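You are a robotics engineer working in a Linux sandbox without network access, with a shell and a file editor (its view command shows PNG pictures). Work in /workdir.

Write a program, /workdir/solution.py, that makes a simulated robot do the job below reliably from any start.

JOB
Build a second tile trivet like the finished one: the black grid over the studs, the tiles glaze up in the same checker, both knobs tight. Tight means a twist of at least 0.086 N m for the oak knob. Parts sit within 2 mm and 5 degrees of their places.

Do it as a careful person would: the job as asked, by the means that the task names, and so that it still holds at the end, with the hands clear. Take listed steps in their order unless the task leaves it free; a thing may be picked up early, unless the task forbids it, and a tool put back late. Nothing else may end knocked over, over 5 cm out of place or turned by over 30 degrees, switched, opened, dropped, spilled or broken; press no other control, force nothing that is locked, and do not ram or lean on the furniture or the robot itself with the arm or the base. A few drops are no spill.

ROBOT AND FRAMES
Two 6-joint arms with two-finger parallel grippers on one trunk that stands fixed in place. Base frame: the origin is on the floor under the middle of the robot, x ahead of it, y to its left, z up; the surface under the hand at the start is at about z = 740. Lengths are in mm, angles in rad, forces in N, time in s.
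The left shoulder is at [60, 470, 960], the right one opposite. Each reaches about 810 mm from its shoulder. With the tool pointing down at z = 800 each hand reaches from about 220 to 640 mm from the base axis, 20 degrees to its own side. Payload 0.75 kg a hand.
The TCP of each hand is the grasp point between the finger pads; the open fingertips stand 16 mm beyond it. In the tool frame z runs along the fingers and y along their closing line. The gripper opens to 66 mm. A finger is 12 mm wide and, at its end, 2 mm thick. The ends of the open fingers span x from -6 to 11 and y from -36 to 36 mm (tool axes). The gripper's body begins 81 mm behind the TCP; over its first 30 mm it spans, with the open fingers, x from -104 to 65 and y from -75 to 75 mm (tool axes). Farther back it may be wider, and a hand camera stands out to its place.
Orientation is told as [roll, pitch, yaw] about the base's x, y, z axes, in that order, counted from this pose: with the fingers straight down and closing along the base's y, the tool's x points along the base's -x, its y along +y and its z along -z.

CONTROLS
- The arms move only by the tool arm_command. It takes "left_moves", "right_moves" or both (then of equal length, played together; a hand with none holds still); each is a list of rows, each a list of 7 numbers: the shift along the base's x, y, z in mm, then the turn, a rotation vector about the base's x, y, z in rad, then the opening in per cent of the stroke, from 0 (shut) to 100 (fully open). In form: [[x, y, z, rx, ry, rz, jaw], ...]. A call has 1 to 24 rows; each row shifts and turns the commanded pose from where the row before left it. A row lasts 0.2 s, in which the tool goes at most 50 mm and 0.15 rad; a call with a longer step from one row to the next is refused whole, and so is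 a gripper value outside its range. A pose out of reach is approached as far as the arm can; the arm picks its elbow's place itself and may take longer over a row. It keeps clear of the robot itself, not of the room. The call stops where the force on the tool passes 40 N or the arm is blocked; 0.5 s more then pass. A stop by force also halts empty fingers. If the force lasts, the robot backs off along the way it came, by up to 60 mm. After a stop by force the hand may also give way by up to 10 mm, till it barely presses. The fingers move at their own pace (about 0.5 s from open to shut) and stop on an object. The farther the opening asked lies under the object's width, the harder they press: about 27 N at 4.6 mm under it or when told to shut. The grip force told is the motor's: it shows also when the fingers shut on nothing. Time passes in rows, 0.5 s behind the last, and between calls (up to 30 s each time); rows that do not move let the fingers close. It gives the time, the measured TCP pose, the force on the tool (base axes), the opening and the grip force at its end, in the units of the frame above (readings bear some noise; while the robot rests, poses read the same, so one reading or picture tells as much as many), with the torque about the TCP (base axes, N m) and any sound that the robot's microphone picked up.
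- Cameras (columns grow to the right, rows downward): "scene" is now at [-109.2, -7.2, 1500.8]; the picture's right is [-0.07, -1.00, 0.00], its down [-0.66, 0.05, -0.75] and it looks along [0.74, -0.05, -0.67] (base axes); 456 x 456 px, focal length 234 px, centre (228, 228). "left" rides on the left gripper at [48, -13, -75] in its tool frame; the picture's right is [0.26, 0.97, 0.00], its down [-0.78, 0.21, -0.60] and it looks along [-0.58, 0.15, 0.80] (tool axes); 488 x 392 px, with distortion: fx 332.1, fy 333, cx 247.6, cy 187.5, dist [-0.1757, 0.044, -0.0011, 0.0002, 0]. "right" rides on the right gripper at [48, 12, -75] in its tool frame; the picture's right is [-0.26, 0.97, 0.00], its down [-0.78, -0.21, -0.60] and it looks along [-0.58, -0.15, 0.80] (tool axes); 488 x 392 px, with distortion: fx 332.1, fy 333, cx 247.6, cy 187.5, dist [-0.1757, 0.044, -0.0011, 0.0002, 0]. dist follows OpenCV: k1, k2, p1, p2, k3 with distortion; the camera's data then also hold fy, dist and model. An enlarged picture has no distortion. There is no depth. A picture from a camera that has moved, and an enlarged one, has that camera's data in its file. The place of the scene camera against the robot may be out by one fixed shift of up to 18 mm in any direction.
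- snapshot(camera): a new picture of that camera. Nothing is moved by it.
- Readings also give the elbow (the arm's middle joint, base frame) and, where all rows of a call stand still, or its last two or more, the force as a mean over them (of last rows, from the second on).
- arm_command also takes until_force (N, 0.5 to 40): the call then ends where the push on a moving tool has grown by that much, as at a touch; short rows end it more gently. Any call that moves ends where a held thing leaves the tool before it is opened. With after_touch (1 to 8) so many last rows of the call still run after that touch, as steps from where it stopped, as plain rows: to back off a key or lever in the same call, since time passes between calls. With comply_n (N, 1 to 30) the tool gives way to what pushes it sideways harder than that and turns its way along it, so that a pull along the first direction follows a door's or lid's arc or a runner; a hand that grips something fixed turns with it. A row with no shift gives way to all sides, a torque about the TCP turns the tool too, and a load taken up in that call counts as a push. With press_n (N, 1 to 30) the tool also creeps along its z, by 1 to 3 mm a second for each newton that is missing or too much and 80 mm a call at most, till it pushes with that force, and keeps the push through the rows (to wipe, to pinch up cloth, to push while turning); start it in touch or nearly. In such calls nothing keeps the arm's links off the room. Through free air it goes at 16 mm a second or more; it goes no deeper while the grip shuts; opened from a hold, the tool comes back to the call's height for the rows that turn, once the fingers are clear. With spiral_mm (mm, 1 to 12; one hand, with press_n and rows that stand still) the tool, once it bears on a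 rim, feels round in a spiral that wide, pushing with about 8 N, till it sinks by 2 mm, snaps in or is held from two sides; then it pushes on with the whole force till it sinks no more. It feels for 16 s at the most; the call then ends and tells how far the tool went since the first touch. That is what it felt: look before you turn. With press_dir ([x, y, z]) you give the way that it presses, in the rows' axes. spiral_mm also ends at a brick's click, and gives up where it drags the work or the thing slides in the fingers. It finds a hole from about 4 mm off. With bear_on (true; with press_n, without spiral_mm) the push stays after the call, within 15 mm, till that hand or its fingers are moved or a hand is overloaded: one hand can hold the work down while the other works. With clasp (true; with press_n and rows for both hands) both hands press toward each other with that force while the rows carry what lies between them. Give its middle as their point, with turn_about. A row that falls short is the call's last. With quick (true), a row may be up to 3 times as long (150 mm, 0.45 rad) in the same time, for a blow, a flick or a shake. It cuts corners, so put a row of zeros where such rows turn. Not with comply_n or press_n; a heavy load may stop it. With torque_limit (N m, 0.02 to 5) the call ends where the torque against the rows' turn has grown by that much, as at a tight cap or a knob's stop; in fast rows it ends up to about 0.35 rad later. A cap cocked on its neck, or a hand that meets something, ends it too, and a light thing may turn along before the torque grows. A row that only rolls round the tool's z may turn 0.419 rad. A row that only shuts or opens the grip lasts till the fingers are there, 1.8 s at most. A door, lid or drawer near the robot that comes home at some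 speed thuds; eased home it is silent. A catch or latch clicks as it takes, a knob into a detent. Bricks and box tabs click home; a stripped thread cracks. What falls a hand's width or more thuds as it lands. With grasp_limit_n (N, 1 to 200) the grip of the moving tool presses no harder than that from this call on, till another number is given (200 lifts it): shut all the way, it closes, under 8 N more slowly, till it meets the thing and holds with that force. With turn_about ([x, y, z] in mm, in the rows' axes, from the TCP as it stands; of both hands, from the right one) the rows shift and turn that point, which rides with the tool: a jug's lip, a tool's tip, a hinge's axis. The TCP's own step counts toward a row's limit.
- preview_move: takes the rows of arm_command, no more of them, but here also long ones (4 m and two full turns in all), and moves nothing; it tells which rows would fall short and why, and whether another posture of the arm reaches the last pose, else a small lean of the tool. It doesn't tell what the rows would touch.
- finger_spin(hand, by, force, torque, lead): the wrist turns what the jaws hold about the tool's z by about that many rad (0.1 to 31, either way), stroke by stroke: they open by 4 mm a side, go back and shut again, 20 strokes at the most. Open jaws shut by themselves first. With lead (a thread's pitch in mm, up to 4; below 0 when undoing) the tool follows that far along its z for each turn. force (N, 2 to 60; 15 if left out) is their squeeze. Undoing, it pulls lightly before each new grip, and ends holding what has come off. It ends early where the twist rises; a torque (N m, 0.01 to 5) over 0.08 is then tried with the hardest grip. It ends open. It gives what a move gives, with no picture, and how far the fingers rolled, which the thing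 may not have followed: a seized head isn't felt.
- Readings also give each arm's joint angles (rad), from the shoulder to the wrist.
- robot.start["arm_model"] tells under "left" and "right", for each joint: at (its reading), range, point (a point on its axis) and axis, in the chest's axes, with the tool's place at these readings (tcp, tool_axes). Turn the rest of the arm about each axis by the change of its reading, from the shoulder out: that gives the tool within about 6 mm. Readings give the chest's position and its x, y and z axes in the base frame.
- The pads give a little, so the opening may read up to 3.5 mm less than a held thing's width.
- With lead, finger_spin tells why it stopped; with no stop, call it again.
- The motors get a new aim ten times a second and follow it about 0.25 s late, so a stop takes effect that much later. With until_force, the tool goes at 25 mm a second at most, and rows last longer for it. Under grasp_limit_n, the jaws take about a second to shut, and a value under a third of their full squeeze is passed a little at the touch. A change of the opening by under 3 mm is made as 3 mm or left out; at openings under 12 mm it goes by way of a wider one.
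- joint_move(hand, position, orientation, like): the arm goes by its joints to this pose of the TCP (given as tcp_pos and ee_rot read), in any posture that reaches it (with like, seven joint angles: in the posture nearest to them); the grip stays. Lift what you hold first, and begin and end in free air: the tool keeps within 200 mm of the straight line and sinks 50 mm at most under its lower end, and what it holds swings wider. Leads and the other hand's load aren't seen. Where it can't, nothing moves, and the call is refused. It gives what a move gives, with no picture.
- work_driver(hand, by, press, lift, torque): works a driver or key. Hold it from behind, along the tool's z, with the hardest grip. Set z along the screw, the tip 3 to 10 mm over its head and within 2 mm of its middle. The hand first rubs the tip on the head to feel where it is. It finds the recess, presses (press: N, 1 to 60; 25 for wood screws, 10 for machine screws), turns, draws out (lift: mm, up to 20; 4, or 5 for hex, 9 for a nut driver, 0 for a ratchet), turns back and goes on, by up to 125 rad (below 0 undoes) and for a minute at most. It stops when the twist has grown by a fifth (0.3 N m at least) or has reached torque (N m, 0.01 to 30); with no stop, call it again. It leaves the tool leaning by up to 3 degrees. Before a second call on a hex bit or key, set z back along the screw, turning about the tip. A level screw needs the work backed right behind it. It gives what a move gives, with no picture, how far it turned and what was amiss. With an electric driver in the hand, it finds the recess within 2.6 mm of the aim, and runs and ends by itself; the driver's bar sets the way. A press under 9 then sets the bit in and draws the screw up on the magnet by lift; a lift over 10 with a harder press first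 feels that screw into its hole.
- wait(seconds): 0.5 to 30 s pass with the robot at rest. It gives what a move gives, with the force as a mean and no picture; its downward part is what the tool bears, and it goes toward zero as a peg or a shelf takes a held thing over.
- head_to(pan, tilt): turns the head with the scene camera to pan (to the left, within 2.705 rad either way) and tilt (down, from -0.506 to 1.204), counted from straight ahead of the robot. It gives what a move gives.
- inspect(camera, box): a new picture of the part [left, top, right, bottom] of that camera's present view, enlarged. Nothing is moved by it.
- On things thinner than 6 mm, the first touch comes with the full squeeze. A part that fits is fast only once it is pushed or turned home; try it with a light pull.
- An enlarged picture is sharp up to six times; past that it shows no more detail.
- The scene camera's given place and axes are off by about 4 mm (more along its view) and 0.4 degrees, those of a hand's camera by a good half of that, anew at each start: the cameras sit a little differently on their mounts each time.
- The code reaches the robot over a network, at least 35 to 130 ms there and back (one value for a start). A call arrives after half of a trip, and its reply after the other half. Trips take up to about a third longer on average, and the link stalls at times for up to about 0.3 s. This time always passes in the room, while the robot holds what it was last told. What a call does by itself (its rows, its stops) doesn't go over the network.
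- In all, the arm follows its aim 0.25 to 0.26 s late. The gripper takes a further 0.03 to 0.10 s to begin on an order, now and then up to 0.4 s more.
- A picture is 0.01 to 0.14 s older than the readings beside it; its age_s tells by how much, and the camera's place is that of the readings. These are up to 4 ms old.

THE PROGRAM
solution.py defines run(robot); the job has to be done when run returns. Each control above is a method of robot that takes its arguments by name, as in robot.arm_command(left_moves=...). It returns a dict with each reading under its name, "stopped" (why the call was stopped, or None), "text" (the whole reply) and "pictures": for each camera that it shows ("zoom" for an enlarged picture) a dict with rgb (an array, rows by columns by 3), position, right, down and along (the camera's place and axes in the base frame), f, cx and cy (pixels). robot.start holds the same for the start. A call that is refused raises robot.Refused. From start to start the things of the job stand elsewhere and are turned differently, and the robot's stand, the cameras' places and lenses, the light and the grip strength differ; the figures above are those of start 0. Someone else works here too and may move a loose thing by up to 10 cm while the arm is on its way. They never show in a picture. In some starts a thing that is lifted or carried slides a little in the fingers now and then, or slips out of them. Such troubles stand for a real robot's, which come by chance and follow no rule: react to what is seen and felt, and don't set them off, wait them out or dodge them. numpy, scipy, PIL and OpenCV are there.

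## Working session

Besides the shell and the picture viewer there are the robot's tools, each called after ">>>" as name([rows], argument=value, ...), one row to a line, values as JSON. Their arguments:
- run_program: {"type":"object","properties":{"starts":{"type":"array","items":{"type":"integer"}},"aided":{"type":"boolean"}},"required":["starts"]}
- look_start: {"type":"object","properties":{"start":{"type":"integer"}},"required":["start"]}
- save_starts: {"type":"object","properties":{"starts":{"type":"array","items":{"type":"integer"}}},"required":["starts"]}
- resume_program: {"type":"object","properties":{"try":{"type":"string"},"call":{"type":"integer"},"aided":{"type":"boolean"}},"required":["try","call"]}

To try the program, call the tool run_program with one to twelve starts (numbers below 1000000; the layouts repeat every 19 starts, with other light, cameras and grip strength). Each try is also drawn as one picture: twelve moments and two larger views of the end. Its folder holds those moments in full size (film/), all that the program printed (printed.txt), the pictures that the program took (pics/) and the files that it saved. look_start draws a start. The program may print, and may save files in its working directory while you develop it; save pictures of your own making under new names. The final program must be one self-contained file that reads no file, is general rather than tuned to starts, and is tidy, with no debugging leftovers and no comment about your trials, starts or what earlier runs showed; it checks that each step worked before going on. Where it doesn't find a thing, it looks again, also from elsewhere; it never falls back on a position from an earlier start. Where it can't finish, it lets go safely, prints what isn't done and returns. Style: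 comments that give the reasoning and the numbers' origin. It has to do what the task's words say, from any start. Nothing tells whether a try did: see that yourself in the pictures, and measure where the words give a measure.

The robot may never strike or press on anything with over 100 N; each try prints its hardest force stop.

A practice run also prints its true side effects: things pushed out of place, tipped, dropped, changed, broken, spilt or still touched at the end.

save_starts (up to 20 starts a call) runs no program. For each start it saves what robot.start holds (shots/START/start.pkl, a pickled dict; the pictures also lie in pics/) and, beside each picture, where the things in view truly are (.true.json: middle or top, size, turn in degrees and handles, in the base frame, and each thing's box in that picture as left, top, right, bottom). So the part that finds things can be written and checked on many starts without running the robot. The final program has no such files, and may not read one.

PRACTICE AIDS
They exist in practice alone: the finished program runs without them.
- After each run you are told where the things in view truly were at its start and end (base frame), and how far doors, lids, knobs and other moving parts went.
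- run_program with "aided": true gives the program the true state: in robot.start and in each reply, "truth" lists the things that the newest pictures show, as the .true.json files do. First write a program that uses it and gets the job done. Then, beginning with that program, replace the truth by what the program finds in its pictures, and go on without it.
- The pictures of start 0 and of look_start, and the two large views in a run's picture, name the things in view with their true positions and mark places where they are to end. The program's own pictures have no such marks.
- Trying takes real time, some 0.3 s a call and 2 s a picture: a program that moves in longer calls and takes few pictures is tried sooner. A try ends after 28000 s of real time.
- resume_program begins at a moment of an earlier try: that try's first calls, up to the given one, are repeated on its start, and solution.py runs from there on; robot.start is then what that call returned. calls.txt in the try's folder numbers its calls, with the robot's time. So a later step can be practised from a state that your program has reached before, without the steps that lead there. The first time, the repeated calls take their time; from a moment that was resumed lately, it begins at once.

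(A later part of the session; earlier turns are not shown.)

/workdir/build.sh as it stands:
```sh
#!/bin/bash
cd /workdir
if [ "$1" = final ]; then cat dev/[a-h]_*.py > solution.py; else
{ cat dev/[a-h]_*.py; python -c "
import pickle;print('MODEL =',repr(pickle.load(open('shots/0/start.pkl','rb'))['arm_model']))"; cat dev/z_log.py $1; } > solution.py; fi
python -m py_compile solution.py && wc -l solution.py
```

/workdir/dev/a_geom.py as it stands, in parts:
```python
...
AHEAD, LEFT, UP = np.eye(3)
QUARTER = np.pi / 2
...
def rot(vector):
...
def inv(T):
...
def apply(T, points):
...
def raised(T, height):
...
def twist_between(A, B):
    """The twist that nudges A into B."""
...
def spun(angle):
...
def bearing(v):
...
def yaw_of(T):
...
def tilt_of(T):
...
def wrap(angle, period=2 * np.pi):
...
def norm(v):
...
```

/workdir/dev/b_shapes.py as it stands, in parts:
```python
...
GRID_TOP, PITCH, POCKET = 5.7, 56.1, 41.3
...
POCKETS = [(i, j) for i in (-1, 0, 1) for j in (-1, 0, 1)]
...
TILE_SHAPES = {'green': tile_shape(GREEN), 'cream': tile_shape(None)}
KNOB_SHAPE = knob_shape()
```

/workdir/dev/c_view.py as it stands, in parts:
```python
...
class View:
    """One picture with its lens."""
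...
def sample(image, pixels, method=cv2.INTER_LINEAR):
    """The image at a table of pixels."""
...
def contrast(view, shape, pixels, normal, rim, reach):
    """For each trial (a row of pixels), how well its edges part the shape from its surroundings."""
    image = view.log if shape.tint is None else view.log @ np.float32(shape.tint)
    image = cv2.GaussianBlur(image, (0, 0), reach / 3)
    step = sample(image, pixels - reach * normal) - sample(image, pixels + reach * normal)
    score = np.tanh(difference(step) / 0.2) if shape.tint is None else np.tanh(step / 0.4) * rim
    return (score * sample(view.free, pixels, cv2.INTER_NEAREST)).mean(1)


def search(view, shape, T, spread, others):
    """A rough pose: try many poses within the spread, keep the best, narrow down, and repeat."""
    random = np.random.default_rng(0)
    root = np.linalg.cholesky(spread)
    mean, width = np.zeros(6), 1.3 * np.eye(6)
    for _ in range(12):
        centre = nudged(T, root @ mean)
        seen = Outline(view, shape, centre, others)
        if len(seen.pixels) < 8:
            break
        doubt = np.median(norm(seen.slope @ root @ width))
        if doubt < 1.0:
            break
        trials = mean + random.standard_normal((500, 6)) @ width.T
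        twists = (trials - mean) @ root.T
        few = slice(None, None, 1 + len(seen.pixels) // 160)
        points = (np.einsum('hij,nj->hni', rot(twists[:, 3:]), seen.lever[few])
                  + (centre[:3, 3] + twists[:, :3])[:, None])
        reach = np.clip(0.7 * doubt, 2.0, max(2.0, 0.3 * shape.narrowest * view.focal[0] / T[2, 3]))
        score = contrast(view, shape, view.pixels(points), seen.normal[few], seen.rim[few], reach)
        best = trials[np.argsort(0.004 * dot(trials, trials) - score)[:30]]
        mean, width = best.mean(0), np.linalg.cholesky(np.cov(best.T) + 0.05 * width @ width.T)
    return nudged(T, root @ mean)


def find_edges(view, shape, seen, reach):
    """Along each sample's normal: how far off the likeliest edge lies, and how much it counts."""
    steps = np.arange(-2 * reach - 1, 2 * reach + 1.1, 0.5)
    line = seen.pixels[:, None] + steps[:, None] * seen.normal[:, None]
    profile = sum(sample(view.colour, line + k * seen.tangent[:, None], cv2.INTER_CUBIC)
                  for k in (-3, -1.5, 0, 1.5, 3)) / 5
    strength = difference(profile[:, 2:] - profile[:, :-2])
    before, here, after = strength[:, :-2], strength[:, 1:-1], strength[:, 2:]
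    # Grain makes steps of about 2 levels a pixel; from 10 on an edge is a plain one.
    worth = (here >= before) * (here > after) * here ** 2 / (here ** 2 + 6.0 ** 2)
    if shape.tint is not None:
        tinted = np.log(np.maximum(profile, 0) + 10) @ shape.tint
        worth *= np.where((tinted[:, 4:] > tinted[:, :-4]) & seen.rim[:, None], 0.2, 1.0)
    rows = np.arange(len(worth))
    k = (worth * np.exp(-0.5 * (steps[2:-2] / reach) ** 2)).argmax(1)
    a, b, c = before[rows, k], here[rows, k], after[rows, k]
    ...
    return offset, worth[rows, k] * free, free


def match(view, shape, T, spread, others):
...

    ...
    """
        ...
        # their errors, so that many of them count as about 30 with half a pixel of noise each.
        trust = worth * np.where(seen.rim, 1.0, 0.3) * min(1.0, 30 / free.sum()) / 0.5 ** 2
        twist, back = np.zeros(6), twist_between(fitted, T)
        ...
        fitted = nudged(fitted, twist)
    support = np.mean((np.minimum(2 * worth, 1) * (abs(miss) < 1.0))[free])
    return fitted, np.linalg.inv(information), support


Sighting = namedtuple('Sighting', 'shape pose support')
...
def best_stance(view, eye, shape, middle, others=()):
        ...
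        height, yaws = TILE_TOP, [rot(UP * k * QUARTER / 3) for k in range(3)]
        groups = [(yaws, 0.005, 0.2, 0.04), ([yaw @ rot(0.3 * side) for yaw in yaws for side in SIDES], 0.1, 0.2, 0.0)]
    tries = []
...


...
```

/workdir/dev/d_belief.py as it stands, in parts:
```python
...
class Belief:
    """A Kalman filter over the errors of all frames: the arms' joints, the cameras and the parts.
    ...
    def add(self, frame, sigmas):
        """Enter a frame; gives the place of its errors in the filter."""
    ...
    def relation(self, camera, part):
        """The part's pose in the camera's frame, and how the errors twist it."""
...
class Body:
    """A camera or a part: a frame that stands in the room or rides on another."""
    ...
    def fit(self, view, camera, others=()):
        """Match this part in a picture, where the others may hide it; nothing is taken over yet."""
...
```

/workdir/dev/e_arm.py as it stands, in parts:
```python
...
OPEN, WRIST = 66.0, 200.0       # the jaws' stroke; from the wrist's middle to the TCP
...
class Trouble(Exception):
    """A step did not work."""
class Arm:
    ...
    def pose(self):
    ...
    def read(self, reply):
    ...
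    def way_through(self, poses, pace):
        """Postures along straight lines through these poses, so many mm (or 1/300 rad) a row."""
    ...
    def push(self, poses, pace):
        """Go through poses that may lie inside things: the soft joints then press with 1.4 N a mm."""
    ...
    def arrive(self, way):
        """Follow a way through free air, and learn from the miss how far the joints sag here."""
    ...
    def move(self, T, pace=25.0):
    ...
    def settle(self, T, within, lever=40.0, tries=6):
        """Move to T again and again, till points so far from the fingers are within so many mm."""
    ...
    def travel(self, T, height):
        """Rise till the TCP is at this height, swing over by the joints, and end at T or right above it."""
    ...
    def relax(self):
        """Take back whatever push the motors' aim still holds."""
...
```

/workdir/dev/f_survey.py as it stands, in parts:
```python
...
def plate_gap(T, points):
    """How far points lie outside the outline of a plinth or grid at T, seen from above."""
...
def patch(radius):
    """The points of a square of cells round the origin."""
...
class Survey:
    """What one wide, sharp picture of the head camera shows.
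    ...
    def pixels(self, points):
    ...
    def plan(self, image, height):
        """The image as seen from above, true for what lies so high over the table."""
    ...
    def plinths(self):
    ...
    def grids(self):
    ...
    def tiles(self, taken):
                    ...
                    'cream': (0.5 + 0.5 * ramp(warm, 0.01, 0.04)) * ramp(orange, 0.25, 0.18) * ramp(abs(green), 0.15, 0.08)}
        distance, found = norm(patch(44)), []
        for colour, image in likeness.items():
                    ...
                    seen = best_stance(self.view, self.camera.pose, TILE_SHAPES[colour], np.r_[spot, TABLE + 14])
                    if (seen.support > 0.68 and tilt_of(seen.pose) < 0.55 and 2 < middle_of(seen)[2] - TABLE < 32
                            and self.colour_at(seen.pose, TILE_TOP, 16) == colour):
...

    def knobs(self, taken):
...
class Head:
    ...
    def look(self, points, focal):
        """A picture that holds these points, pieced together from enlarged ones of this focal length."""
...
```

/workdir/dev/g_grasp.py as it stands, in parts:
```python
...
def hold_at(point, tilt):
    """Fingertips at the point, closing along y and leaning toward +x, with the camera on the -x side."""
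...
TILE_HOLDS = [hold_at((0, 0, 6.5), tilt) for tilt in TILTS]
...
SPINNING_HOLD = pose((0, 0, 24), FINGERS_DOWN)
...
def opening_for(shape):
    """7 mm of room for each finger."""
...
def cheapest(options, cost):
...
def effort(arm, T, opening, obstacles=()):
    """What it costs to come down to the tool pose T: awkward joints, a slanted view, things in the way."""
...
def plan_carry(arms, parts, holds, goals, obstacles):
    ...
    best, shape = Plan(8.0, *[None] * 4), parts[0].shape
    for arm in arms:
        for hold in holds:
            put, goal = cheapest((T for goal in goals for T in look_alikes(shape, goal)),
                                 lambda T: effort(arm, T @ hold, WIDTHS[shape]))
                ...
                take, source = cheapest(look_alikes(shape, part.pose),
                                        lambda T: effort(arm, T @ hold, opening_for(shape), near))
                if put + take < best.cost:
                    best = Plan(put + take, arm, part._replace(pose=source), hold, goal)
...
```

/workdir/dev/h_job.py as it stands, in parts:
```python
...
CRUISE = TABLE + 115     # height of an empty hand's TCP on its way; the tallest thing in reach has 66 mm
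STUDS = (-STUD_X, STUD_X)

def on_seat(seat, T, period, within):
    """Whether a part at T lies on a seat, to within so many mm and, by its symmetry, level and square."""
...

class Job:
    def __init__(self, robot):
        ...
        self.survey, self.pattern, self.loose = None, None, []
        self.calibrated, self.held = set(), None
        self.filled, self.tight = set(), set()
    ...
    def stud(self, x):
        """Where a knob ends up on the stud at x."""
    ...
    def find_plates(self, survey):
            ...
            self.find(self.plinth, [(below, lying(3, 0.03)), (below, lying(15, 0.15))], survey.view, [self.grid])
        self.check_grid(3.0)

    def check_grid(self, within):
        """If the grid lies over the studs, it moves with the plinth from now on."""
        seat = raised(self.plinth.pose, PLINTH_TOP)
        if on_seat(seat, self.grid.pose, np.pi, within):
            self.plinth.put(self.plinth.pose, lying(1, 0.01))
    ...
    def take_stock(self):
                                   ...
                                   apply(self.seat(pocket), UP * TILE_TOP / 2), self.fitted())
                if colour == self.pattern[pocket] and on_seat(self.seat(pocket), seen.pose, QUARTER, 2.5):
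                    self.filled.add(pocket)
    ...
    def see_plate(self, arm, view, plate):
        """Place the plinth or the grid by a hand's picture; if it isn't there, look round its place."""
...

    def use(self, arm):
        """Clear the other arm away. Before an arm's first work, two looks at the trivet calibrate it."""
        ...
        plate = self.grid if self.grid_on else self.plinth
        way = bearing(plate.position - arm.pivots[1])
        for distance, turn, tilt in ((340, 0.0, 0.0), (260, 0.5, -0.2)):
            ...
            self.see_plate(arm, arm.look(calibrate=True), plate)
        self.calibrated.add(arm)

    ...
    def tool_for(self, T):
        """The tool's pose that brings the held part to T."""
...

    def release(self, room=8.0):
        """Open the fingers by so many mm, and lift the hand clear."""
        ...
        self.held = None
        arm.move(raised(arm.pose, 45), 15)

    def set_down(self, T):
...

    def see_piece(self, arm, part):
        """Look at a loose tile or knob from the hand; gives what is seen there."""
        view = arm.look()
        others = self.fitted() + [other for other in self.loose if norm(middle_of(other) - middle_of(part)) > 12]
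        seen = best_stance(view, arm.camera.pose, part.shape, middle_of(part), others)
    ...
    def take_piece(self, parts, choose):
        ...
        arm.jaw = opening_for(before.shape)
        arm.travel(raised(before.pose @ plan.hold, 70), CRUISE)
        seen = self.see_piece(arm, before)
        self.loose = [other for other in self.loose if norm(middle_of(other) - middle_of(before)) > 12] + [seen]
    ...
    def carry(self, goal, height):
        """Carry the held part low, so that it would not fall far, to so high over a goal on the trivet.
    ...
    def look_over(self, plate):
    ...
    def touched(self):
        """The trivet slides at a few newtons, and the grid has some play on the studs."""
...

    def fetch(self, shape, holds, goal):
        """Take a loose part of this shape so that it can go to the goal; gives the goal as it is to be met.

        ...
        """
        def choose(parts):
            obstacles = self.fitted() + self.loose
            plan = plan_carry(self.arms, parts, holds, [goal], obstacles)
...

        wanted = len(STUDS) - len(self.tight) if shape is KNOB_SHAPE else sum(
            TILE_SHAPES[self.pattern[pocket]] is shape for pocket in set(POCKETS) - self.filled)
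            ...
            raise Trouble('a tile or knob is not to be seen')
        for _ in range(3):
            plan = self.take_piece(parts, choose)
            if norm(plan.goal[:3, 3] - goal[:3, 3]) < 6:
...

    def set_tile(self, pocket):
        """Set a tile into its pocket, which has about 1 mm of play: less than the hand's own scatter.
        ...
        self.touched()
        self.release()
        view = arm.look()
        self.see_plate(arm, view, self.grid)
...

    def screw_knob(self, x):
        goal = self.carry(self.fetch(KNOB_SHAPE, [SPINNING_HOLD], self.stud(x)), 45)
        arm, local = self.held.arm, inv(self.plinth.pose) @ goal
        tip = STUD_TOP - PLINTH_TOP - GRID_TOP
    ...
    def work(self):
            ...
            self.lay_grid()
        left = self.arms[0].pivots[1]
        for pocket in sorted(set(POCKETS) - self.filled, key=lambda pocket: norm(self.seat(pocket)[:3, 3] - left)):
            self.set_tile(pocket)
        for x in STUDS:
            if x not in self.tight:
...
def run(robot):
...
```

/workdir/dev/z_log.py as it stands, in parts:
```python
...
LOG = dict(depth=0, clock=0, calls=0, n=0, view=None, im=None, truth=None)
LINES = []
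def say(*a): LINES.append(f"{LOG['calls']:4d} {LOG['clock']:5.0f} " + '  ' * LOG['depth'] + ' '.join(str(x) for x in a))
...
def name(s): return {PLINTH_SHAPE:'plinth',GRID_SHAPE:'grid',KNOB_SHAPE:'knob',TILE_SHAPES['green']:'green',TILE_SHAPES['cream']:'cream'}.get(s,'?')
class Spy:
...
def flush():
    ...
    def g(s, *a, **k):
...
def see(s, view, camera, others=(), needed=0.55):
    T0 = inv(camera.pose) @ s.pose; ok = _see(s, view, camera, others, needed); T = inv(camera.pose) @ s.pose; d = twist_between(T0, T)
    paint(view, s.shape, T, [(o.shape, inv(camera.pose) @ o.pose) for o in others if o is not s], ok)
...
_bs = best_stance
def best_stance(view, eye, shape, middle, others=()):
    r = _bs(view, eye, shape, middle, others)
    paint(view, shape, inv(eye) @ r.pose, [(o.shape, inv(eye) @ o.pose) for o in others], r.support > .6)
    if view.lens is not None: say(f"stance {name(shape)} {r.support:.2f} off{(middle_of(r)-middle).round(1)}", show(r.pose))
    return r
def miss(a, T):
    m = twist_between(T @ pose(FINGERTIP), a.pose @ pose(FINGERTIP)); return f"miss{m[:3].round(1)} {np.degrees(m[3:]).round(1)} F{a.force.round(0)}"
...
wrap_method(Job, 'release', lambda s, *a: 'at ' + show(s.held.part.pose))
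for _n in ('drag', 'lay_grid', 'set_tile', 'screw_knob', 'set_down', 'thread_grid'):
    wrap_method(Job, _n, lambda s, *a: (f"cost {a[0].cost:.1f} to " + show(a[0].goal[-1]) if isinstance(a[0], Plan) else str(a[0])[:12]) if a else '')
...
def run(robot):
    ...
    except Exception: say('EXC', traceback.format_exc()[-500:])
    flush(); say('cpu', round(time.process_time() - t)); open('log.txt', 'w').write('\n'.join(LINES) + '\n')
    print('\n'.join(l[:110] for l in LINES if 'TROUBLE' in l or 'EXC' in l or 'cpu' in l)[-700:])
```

View /workdir/v/a.png

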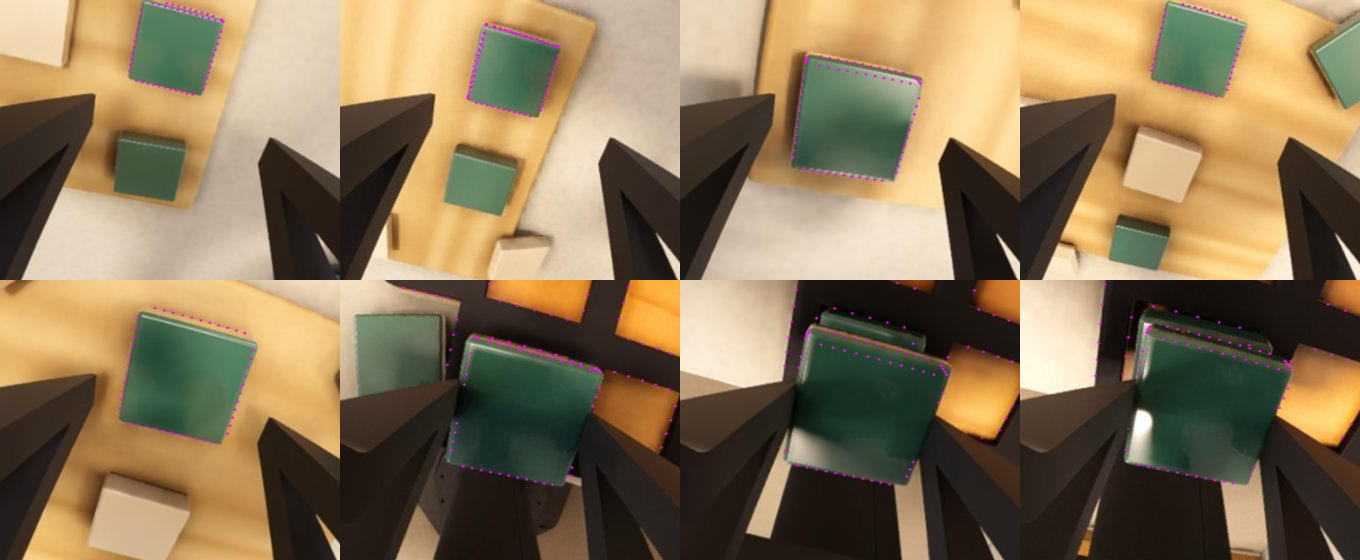

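```bash
cd /workdir && cat > ed.py <<'E'
def sub(path,a,b):
    path='/workdir/dev/'+path; s=open(path).read(); assert s.count(a)==1,(path,a[:60],s.count(a)); open(path,'w').write(s.replace(a,b))
def between(path,a,b,new):
    path='/workdir/dev/'+path; s=open(path).read(); assert s.count(a)==1,(path,a,s.count(a)); i=s.index(a); j=s.index(b,i) if b else len(s); open(path,'w').write(s[:i]+new+s[j:])
E
python - <<'E'
from ed import *
sub('c_view.py','''        worth *= np.where((tinted[:, 4:] > tinted[:, :-4]) & seen.rim[:, None], 0.2, 1.0)''','''        # The tint falls across the shape's outline, but hardly across a shadow's.
        worth *= np.where(seen.rim[:, None], np.clip((tinted[:, :-4] - tinted[:, 4:]) / 0.05, 0.2, 1.0), 1.0)''')
sub('c_view.py','''        trust = worth * np.where(seen.rim, 1.0, 0.3) * min(1.0, 30 / free.sum()) / 0.5 ** 2''','''        weight = np.where(seen.rim, 1.0, 0.25) * free
        trust = worth * weight * min(1.0, 30 / free.sum()) / 0.5 ** 2''')
sub('c_view.py','''np.mean((np.minimum(2 * worth, 1) * (abs(miss) < 1.0))[free])''','''np.average(np.minimum(2 * worth, 1) * (abs(miss) < 1.0), weights=weight)''')
sub('c_view.py','(yaws, 0.005, 0.2, 0.04)','(yaws, 0.005, 0.2, 0.07)')
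sub('g_grasp.py','''                                        lambda T: effort(arm, T @ hold, opening_for(shape), near))''','''                                        lambda T: effort(arm, T @ hold, opening_for(shape), near)
                                        + 0.05 * norm(twist_between(now, T @ hold)[3:]))''')
sub('g_grasp.py','''    for arm in arms:
        for hold in holds:''','''    for arm in arms:
        now = arm.pose
        for hold in holds:''')
between('h_job.py','def on_seat(','class Job','''def on_seat(seat, T, period, shift, turn):
    """Whether a part at T, which looks the same after each turn by period, lies on a seat within these bounds."""
    local = inv(seat) @ T
    return max(norm(local[:2, 3]), abs(local[2, 3])) < shift and max(tilt_of(local), abs(wrap(yaw_of(local), period))) < turn


''')
sub('h_job.py','self.check_grid(3.0)','self.check_grid()')
sub('h_job.py','def check_grid(self, within):','def check_grid(self):')
sub('h_job.py','np.pi, within):','np.pi, 5.0, 0.04):')
sub('h_job.py','seen.pose, QUARTER, 2.5)','seen.pose, QUARTER, 3.5, 0.07)')
between('h_job.py','        way = bearing(plate.position - arm.pivots[1])','        self.calibrated.add(arm)','''        for distance, turn in ((340, 0.0), (260, 0.5)):
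            self.face(arm, plate.position, distance, turn)
            self.see_plate(arm, arm.look(calibrate=True), plate)
''')
sub('h_job.py','''    def use(self, arm):''','''    def face(self, arm, point, distance, turn=0.0):
        """Aim the arm's camera at a point from so far off."""
        def vantage(yaw, tilt):
            T = spun(bearing(point - arm.pivots[1]) + yaw) @ hold_at((0, 0, 0), tilt)
            return pose(T[:3, 3] + point - apply(T @ arm.mount, UP * distance), T[:3, :3])

        options = [vantage(yaw, tilt) for yaw in (turn, -turn) for tilt in (-0.2, 0.0, 0.2, 0.4)]
        T = cheapest(options, lambda T: effort(arm, T, OPEN))[1]
        arm.travel(options[1] if T is None else T, CRUISE)

    def use(self, arm):''')
sub('h_job.py','''        arm.travel(raised(before.pose @ plan.hold, 70), CRUISE)
''','''        # From straight above, a part shows no sides and lies at the picture's rim; so the hand stands back.
        arm.travel(raised(before.pose @ plan.hold @ pose(AHEAD * 35), 70), CRUISE)
''')
between('h_job.py','    def set_tile(','    def screw_knob(','''    def next_tile(self):
        """Which pocket to fill next, and the tiles to choose from. What lies on the trivet goes first."""
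        tiles = sorted((part for part in self.loose if part.shape is not KNOB_SHAPE), key=lambda part: -part.support)
        empty = sorted(set(POCKETS) - self.filled, key=lambda pocket: norm(self.seat(pocket)[:3, 3] - self.arms[0].pivots[1]))
        strays = [tile for tile in tiles if plate_gap(self.grid.pose, tile.pose[:3, 3]) < 5]
        for stray in strays:
            for pocket in sorted(empty, key=lambda pocket: norm(self.seat(pocket)[:3, 3] - stray.pose[:3, 3])):
                if TILE_SHAPES[self.pattern[pocket]] is stray.shape and all(
                        norm(other.pose[:2, 3] - self.seat(pocket)[:2, 3]) > 48 for other in strays if other is not stray):
                    return pocket, [stray]
        for pocket in empty:
            # A find beyond the number that is still wanted is a false one, and has the poorest fit.
            wanted = sum(self.pattern[other] == self.pattern[pocket] for other in empty)
            parts = [tile for tile in tiles if tile.shape is TILE_SHAPES[self.pattern[pocket]]][:wanted]
            if parts:
                return pocket, parts
        raise Trouble('a tile is not to be seen')

    def slide_in(self, seat):
        """Set the held tile into a pocket (its seat in the grid's frame); tells whether it sank in.

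        The pocket has about 1 mm of play, less than the hand's own scatter. So the tile is dipped in by
        one corner, 2.5 mm short of the pocket's corner each way, and slid on till both walls stop it.
        Then it is square over the pocket, and is levelled and pressed home.
        """
        arm = self.held.arm
        # The trivet may give way to this, so the push goes toward where it lay at first.
        corner = np.copysign((1, 1, 0), (self.grid.pose @ seat)[:3, :3].T @ (self.spot - self.plinth.position))

        def stage(shift, height, dip=0.11):      # that dip puts the corner 4.4 mm under the middle
            return self.tool_for(self.grid.pose @ seat @ pose(shift * corner + UP * height, rot(np.cross(UP, corner) * dip)))

        arm.move(stage(-2.5, GRID_TOP + 10), 12)
        self.look_over(self.grid)
        arm.settle(stage(-2.5, GRID_TOP + 2.5), 1.3)
        arm.push([stage(5, GRID_TOP + 0.5), stage(3, 0, 0.06), stage(1, -3, 0)], 2)
        self.touched()
        return (inv(self.grid.pose) @ self.piece.pose)[2, 3] < GRID_TOP - 2.5

    def set_tile(self, pocket, parts):
        goal = self.carry(self.fetch(parts, TILE_HOLDS, self.seat(pocket)), 40)
        arm, seat = self.held.arm, inv(self.grid.pose) @ goal
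        for _ in range(3):
            if self.slide_in(seat):
                break
            arm.relax()
            arm.move(raised(arm.pose, 12), 6)
        else:
            raise Trouble('a tile does not go into its pocket')
        self.release()
        seen = self.see_piece(arm, Sighting(self.piece.shape, self.seat(pocket), 1), self.grid)
        if on_seat(self.seat(pocket), seen.pose, QUARTER, 2.5, 0.06):
            self.filled.add(pocket)
        else:
            self.loose.append(seen)

''')
sub('h_job.py','''    def see_piece(self, arm, part):
        """Look at a loose tile or knob from the hand; gives what is seen there."""
        view = arm.look()
''','''    def see_piece(self, arm, part, plate=None):
        """Look at a tile or knob from the hand, and at the plate that it lies on; gives what is seen there."""
        view = arm.look()
        if plate:
            self.see_plate(arm, view, plate)
''')
sub('h_job.py','''        arm.move(raised(arm.pose, 45), 15)
''','''        # Straight up between the tiles, then back a little, where the camera has the part in full view.
        arm.arrive(arm.way_through([raised(arm.pose, 25), raised(arm.pose @ pose(AHEAD * back), 45)], 15))
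''')
sub('h_job.py','def release(self, room=8.0):','def release(self, room=8.0, back=0.0):')
sub('h_job.py','''        self.release()
        seen''','''        self.release(back=20)
        seen''')
between('h_job.py','''        wanted = len(STUDS) - len(self.tight) if''','        for _ in range(3):\n            plan = self.take_piece','')
sub('h_job.py','''    def fetch(self, shape, holds, goal):
        """Take a loose part of this shape so''','''    def fetch(self, parts, holds, goal):
        """Take one of these parts so''')
sub('h_job.py','''        def choose(parts):
''','''        shape = parts[0].shape

        def choose(parts):
''')
sub('h_job.py','''        goal = self.carry(self.fetch(KNOB_SHAPE, [SPINNING_HOLD], self.stud(x)), 45)
''','''        parts = [part for part in self.loose if part.shape is KNOB_SHAPE][:len(STUDS) - len(self.tight)]
        if not parts:
            raise Trouble('a knob is not to be seen')
        goal = self.carry(self.fetch(parts, [SPINNING_HOLD], self.stud(x)), 45)
''')
between('h_job.py','        left = self.arms[0].pivots[1]','        for x in STUDS:','''        if self.spot is None:
            self.spot = self.plinth.position
        for _ in range(2 * len(POCKETS)):
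            if len(self.filled) < len(POCKETS):
                self.set_tile(*self.next_tile())
''')
sub('h_job.py','self.calibrated, self.held = set(), None','self.calibrated, self.held, self.spot = set(), None, None')
sub('z_log.py','''    r = _bs(view, eye, shape, middle, others)
''','''    r = _bs(view, eye, shape, middle, others)
    if view.lens is not None: DUMP.append(dict(kind='stance', n=LOG['calls'], free=np.packbits(view.free), eye=eye, shape=name(shape), middle=middle, others=[(name(o.shape), o.pose) for o in others], out=r.pose))
''')
sub('z_log.py','''    T0 = inv(camera.pose) @ s.pose; ok =''','''    if view.lens is not None:
        T, sl = s.belief.relation(camera, s); DUMP.append(dict(kind='held' if isinstance(s.parent, Arm) else 'see', n=LOG['calls'], free=np.packbits(view.free), eye=camera.pose, shape=name(s.shape), T=T, spread=sl @ s.belief.cov @ sl.T, others=[(name(o.shape), o.pose) for o in others if o is not s]))
    T0 = inv(camera.pose) @ s.pose; ok =''')
sub('z_log.py','LINES = []','LINES = []; DUMP = []')
sub('z_log.py',"    flush(); say('cpu'","    pickle.dump(DUMP, open('dump.pkl', 'wb')); flush(); say('cpu'")
sub('z_log.py',"'screw_knob', 'set_down'","'screw_knob', 'set_down', 'slide_in'")
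sub('z_log.py',"if 'TROUBLE' in l or 'EXC' in l or 'cpu' in l","if 'EXC' in l or 'cpu' in l")
E
python t4.py; python - <<'E'
from lib import *
import cProfile,pstats
D=pickle.load(open('mosaics.pkl','rb')); s,p,truth,C=D[1]
B=Belief(); v=View(p); cam=Body(B,C,[1]*3+[.001]*3)
def f():
    S=Survey(v,cam); P=S.plinths(); G=S.grids(); tk=[(g,45) for g in G if g[0,3]>600]+[(P[0],10)]; S.tiles(tk); S.knobs(tk)
cProfile.run('f()','/tmp/p'); pstats.Stats('/tmp/p').sort_stats('cumtime').print_stats(12)
E
```

```text
_start0 1 2 edge 308.0 true 11 minsup 0.75 maxerr 13 tilts [(0, 23)] false [] 0 20.5s
_start2 1 2 edge 248.0 true 11 minsup 0.77 maxerr 14 tilts [(25, 22)] false [0.71] 0 19.6s
_start3 1 2 edge 254.0 true 11 minsup 0.83 maxerr 10 tilts [(11, 0), (12, 0)] false [0.73] 0 9.3s
_start5 1 2 edge 246.0 true 11 minsup 0.75 maxerr 13 tilts [(22, 19), (0, 20)] false [] 0 7.4s
_start6 1 2 edge 272.0 true 11 minsup 0.82 maxerr 6 tilts [(13, 14)] false [] 0 8.2s
_start7 1 2 edge 252.0 true 11 minsup 0.84 maxerr 11 tilts [(19, 17)] false [0.7] 0 20.6s
_start9 1 2 edge 256.0 true 11 minsup 0.74 maxerr 13 tilts [] false [] 0 19.9s
start10 1 2 edge 246.0 true 11 minsup 0.76 maxerr 11 tilts [(18, 17), (17, 20)] false [] 0 8.9s
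start14 1 2 edge 274.0 true 11 minsup 0.75 maxerr 4 tilts [(18, 16)] false [] 0 7.4s
start15 1 2 edge 298.0 true 11 minsup 0.79 maxerr 11 tilts [] false [0.7] 0 14.8s
start17 1 2 edge 310.0 true 11 minsup 0.79 maxerr 10 tilts [] false [] 0 20.0s
start56 1 2 edge 232.0 true 11 minsup 0.76 maxerr 12 tilts [(167, 169)] false [] 0 7.3s
Sat Dec 26 01:03:50 2026    /tmp/p

         2380639 function calls (2380637 primitive calls) in 17.981 seconds

   Ordered by: cumulative time
   List reduced from 278 to 12 due to restriction <12>

   ncalls  tottime  percall  cumtime  percall filename:lineno(function)
        1    0.000    0.000   17.981   17.981 {built-in method builtins.exec}
        1    0.001    0.001   17.981   17.981 <string>:1(<module>)
        1    0.001    0.001   17.980   17.980 <stdin>:5(f)
        1    0.004    0.004   16.144   16.144 /workdir/dev/f_survey.py:112(tiles)
       25    0.008    0.000   15.646    0.626 /workdir/dev/c_view.py:164(best_stance)
      299    0.008    0.000   15.623    0.052 /workdir/dev/c_view.py:155(try_pose)
      299    0.133    0.000   15.582    0.052 /workdir/dev/c_view.py:124(match)
      299    0.685    0.002   13.168    0.044 /workdir/dev/c_view.py:77(search)
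     1285    0.489    0.000    6.732    0.005 /workdir/dev/c_view.py:68(contrast)
     1291    3.450    0.003    3.450    0.003 {GaussianBlur}
    10519    2.749    0.000    2.749    0.000 {built-in method numpy._core._multiarray_umath.c_einsum}
```

```bash
cd /workdir && python - <<'E'
from ed import *
between('c_view.py','''    image = view.log if shape.tint is None''','''    score = np.tanh''','''    low = np.clip(pixels.min((0, 1)) - 3 * reach, 0, np.array(view.free.shape[::-1]) - 1).astype(int)
    high = np.maximum(pixels.max((0, 1)) + 3 * reach, low + 1).astype(int)
    image = view.log[low[1]:high[1], low[0]:high[0]]
    image = cv2.GaussianBlur(image if shape.tint is None else image @ np.float32(shape.tint), (0, 0), reach / 3)
    step = sample(image, pixels - low - reach * normal) - sample(image, pixels - low + reach * normal)
''')
sub('c_view.py','''        points = (np.einsum('hij,nj->hni', rot(twists[:, 3:]), seen.lever[few])
                  + (centre[:3, 3] + twists[:, :3])[:, None])''','''        points = seen.lever[few] @ rot(-twists[:, 3:]) + (centre[:3, 3] + twists[:, :3])[:, None]''')
sub('f_survey.py',"seen.support > 0.68 and","seen.support > least[colour] and")
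sub('f_survey.py',"        distance, found = norm(patch(44)), []","        distance, found, least = norm(patch(44)), [], {'green': 0.5, 'cream': 0.68}")
import cv2
s=cv2.imread('v/b.png'); cv2.imwrite('v/a.png',cv2.resize(s[380:720,470:960],None,fx=3,fy=3,interpolation=cv2.INTER_CUBIC))
E
./build.sh
```

```text
1669 solution.py
```

View /workdir/v/a.png

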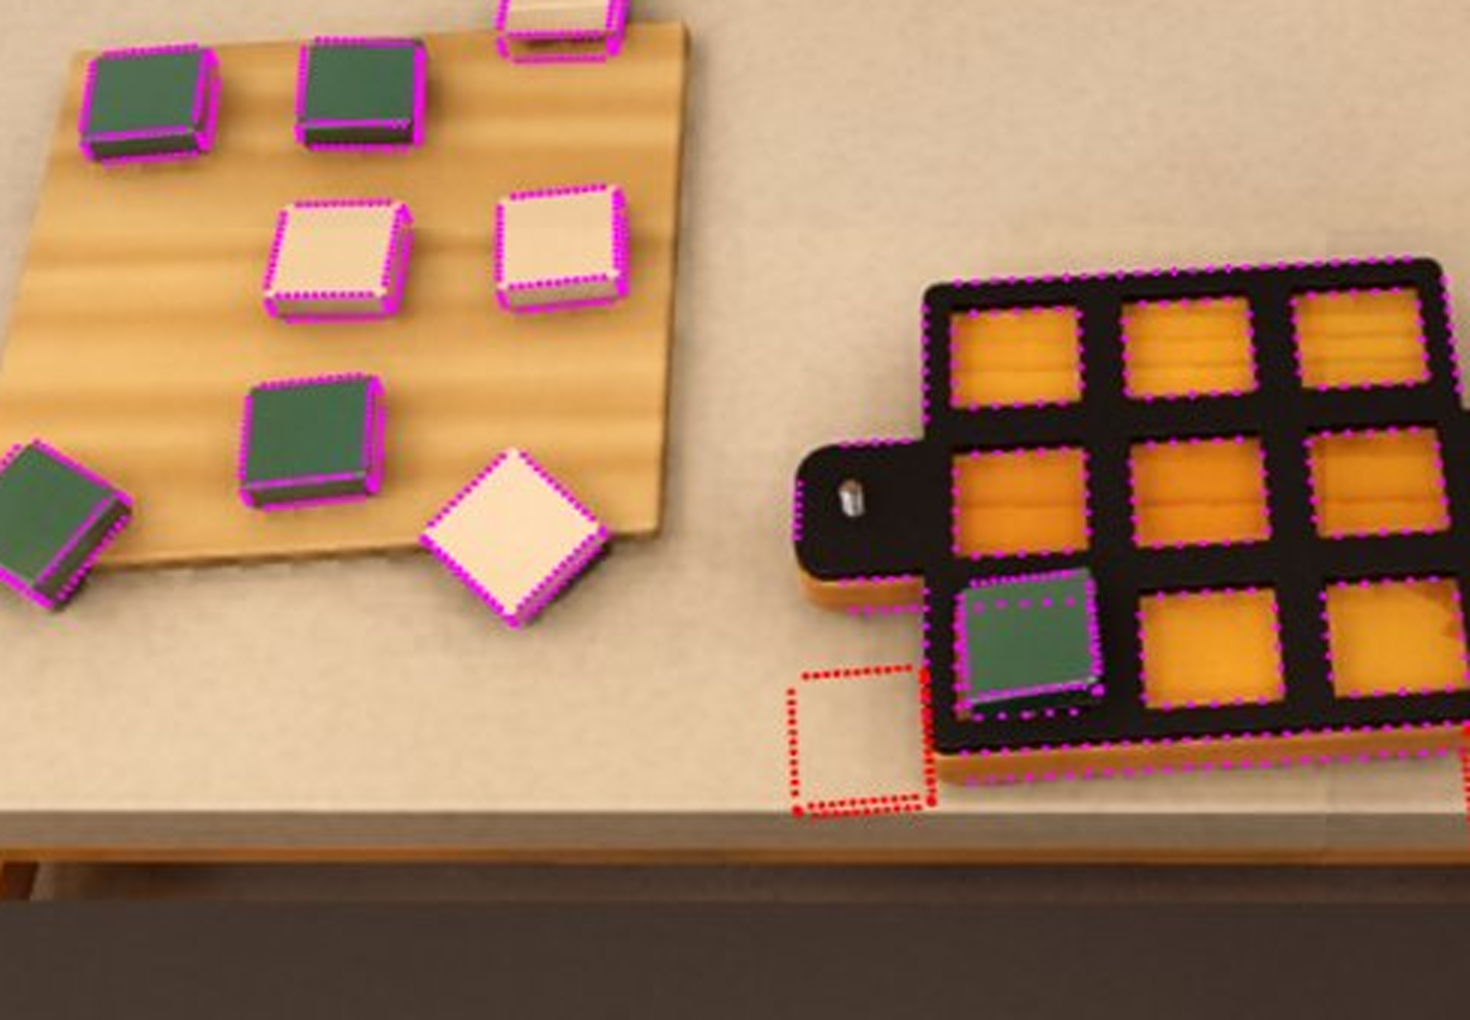

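>>> run_program(starts=[5,2,10])

```text
start 5: the program ran to its end; ended at 209 s after 119 calls; force stops 0; side effects: trivet green3 is still touched; picture: runs/014_start5/film.png
truly, at the start (base frame, mm): bare oak plinth middle [428.0, 23.0, 758.0], turned 162.0 degrees; black tile grid middle [418.0, -280.0, 764.0], turned -90.0 degrees; green tile middle [341.0, 372.0, 756.0], turned -30.0 degrees; cream tile middle [337.0, 222.0, 755.0], turned -130.0 degrees; green tile middle [372.0, 292.0, 756.0], turned -83.0 degrees; cream tile middle [451.0, 224.0, 756.0], turned -82.0 degrees; green tile middle [440.0, 371.0, 756.0], turned -87.0 degrees; cream tile middle [445.0, 298.0, 756.0], turned -89.0 degrees; green tile middle [519.0, 303.0, 756.0], turned -86.0 degrees; cream tile middle [569.0, 240.0, 753.0], turned -84.0 degrees; green tile middle [514.0, 377.0, 756.0], turned -84.0 degrees; oak knob middle [296.0, -363.0, 756.0], turned -77.0 degrees; oak knob middle [495.0, -450.0, 756.0], turned 55.0 degrees; grid board middle [418.0, -280.0, 750.0], turned -90.0 degrees; tile board middle [445.0, 298.0, 744.0], turned -86.0 degrees
truly, at the end (base frame, mm): bare oak plinth middle [341.0, 1.0, 758.0], turned 92.0 degrees; black tile grid middle [341.0, 0.0, 762.0], turned 92.0 degrees; green tile middle [341.0, 372.0, 756.0], turned -30.0 degrees; cream tile middle [337.0, 222.0, 755.0], turned -130.0 degrees; green tile middle [371.0, 292.0, 756.0], turned -83.0 degrees; green tile middle [283.0, 55.0, 767.0], turned 92.0 degrees; cream tile middle [445.0, 298.0, 756.0], turned -89.0 degrees; cream tile middle [569.0, 240.0, 753.0], turned -84.0 degrees; oak knob middle [296.0, -363.0, 756.0], turned -77.0 degrees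; oak knob middle [495.0, -450.0, 756.0], turned 55.0 degrees; tile board middle [445.0, 298.0, 744.0], turned -86.0 degrees; grid board middle [418.0, -280.0, 750.0], turned -90.0 degrees
Starting over from a new look: a part is not where it was
 119   209 EXC ~~~~~~~~^^
  File "solution.py", line 1553, in work
    self.set_tile(*self.next_tile())
    ~~
 119   209 cpu 41

start 2: the program ran to its end; ended at 220 s after 99 calls; force stops 0; side effects: trivet green3 is still touched; picture: runs/014_start2/film.png
truly, at the start (base frame, mm): bare oak plinth middle [494.0, -73.0, 758.0], turned -89.0 degrees; black tile grid middle [385.0, -376.0, 764.0], turned -89.0 degrees; green tile middle [355.0, 258.0, 756.0], turned 30.0 degrees; cream tile middle [342.0, 105.0, 755.0], turned 83.0 degrees; green tile middle [380.0, 187.0, 756.0], turned -85.0 degrees; cream tile middle [456.0, 115.0, 756.0], turned -84.0 degrees; green tile middle [452.0, 263.0, 756.0], turned -89.0 degrees; cream tile middle [454.0, 189.0, 756.0], turned -91.0 degrees; green tile middle [528.0, 191.0, 756.0], turned -88.0 degrees; cream tile middle [557.0, 127.0, 756.0], turned 73.0 degrees; green tile middle [526.0, 265.0, 756.0], turned -86.0 degrees; oak knob middle [314.0, -509.0, 765.0], turned -89.0 degrees; oak knob middle [477.0, -572.0, 756.0], turned 93.0 degrees; tile board middle [454.0, 189.0, 744.0], turned -88.0 degrees; grid board middle [385.0, -376.0, 750.0], turned -89.0 degrees
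truly, at the end (base frame, mm): bare oak plinth middle [344.0, -73.0, 758.0], turned -90.0 degrees; black tile grid middle [345.0, -74.0, 762.0], turned 90.0 degrees; green tile middle [355.0, 258.0, 756.0], turned 30.0 degrees; cream tile middle [342.0, 105.0, 755.0], turned 83.0 degrees; green tile middle [380.0, 187.0, 756.0], turned -85.0 degrees; green tile middle [289.0, -17.0, 767.0], turned 88.0 degrees; green tile middle [528.0, 191.0, 756.0], turned -88.0 degrees; cream tile middle [557.0, 127.0, 756.0], turned 73.0 degrees; green tile middle [526.0, 265.0, 756.0], turned -86.0 degrees; oak knob middle [314.0, -509.0, 765.0], turned -89.0 degrees; oak knob middle [477.0, -572.0, 756.0], turned 93.0 degrees; tile board middle [454.0, 189.0, 744.0], turned -88.0 degrees; grid board middle [385.0, -376.0, 750.0], turned -89.0 degrees
  99   220 EXC ~~~~~~~~^^
  File "solution.py", line 1553, in work
    self.set_tile(*self.next_tile())
    ~~
  99   220 cpu 66

start 10: the program ran to its end; ended at 352 s after 218 calls; force stops 0; side effects: none; picture: runs/014_start10/film.png
truly, at the start (base frame, mm): bare oak plinth middle [470.0, 74.0, 758.0], turned -2.0 degrees; black tile grid middle [416.0, -195.0, 764.0], turned -87.0 degrees; green tile middle [388.0, 436.0, 756.0], turned -100.0 degrees; cream tile middle [329.0, 298.0, 754.0], turned -82.0 degrees; green tile middle [381.0, 363.0, 756.0], turned -93.0 degrees; cream tile middle [447.0, 281.0, 756.0], turned -92.0 degrees; green tile middle [462.0, 429.0, 756.0], turned -97.0 degrees; cream tile middle [454.0, 355.0, 756.0], turned -99.0 degrees; green tile middle [528.0, 347.0, 756.0], turned -96.0 degrees; cream tile middle [561.0, 271.0, 755.0], turned 66.0 degrees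; green tile middle [535.0, 421.0, 756.0], turned -94.0 degrees; oak knob middle [350.0, -330.0, 765.0], turned -87.0 degrees; oak knob middle [333.0, -422.0, 756.0], turned 35.0 degrees; tile board middle [454.0, 355.0, 744.0], turned -96.0 degrees; grid board middle [416.0, -195.0, 750.0], turned -87.0 degrees
truly, at the end (base frame, mm): bare oak plinth middle [353.0, 91.0, 758.0], turned -88.0 degrees; black tile grid middle [353.0, 91.0, 772.0], turned -89.0 degrees; green tile middle [388.0, 436.0, 756.0], turned -100.0 degrees; cream tile middle [329.0, 298.0, 754.0], turned -82.0 degrees; green tile middle [381.0, 362.0, 756.0], turned -93.0 degrees; cream tile middle [447.0, 281.0, 756.0], turned -92.0 degrees; green tile middle [467.0, 428.0, 756.0], turned -96.0 degrees; cream tile middle [454.0, 355.0, 756.0], turned -99.0 degrees; green tile middle [528.0, 347.0, 756.0], turned -96.0 degrees; green tile middle [536.0, 421.0, 756.0], turned -94.0 degrees; oak knob middle [350.0, -330.0, 765.0], turned -87.0 degrees; oak knob middle [333.0, -422.0, 756.0], turned 35.0 degrees; tile board middle [454.0, 355.0, 744.0], turned -96.0 degrees; grid board middle [416.0, -195.0, 750.0], turned -87.0 degrees; finished tile trivet middle [745.0, 27.0, 769.0], turned -104.0 degrees
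Starting over from a new look: the grid is not over the studs
Starting over from a new look: the plinth or the grid is not where it was
Starting over from a new look: the plinth or the grid is not where it was
Starting over from a new look: the plinth or the grid is not where it was
Starting over from a new look: the plinth or the grid is not where it was
Starting over from a new look: the plinth or the grid is not where it was
 218   352 cpu 81
```

```bash
cd /workdir; ls; ls dev runs | head -60; tail -25 runs/014_start5/log.txt; wc -l dev/*.py
```

```text
__pycache__
build.sh
dev
dump.py
ed.py
lib.py
m1.py
m10.py
m11.py
m2.py
m3.py
m4.py
m5.py
m6.py
m7.py
m8.py
m9.py
mont.py
mosaics.pkl
pics
reach.py
runs
shots
solution.py
start0
t1.py
t2.py
t3.py
t4.py
t5.py
t6.py
t7.py
t8.py
tools_list.py
v
x1.py
x2.py
x3.py
x4.py
x5.py
dev:
a_geom.py
b_shapes.py
base.py
c_view.py
d_belief.py
e1.py
e2.py
e3.py
e4.py
e5.py
e_arm.py
f_survey.py
g_grasp.py
h_job.py
kin.py
vis0.py
z_log.py

runs:
002_start7
003_start18
004_start18
005_start18
006_start18
006_start37
007_start10
008_start0
008_start10
008_start14
008_start15
008_start17
008_start2
008_start3
008_start5
008_start56
008_start6
008_start7
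008_start9
009_start15
010_start15
011_start5
012_start5
013_start10
013_start2
013_start5
014_start10
014_start2
014_start5
 109   187     grip: 0 -> 39.0
 112   198   travel: left miss[-1.  -0.1 -0.8] [-0.2 -0.1  0.2] F[-6. 11.  2.]
 113   198   see green 0.96 d1.3/1.5 held [ 2.7  0.2 23.3] yaw179.4 tilt178.6
 113   198   see grid 0.98 d2.2/0.2 [341.3   0.6 760.1] yaw92.1 tilt0.1
 113   198   slide_in [[ 0.  -1.  
 115   200     see green 0.95 d0.2/0.1 held [ 2.6  0.3 23.5] yaw179.5 tilt178.6
 115   200     see grid 0.95 d0.3/0.1 [341.3   0.6 760.1] yaw92.1 tilt0.1
 117   202     settle: True miss[-0.3 -1.1 -1.3] [ 0.  -0.2 -0.1] F[  6. -10.  -4.]
 119   209     push: miss[ 0.7 -0.9  2.7] [-0.5 -0.   0.1] F[  7. -11.  -2.]
 119   209 EXC ~~~~~~~~^^
  File "solution.py", line 1553, in work
    self.set_tile(*self.next_tile())
    ~~~~~~~~~~~~~^^^^^^^^^^^^^^^^^^^
  File "solution.py", line 1629, in g
    try: r = f(s, *a, **k)
             ~^^^^^^^^^^^^
  File "solution.py", line 1507, in set_tile
    self.release(back=20)
    ~~~~~~~~~~~~^^^^^^^^^
  File "solution.py", line 1627, in g
    if before: say(n, before(s, *a, **k))
                      ~~~~~~^^^^^^^^^^^^
TypeError: <lambda>() got an unexpected keyword argument 'back'

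 119   209 cpu 41
   99 dev/a_geom.py
  161 dev/b_shapes.py
   33 dev/base.py
  191 dev/c_view.py
  100 dev/d_belief.py
   20 dev/e1.py
   22 dev/e2.py
   30 dev/e3.py
   34 dev/e4.py
   81 dev/e5.py
  257 dev/e_arm.py
  186 dev/f_survey.py
   76 dev/g_grasp.py
  517 dev/h_job.py
   24 dev/kin.py
   63 dev/vis0.py
   81 dev/z_log.py
 1975 total
```

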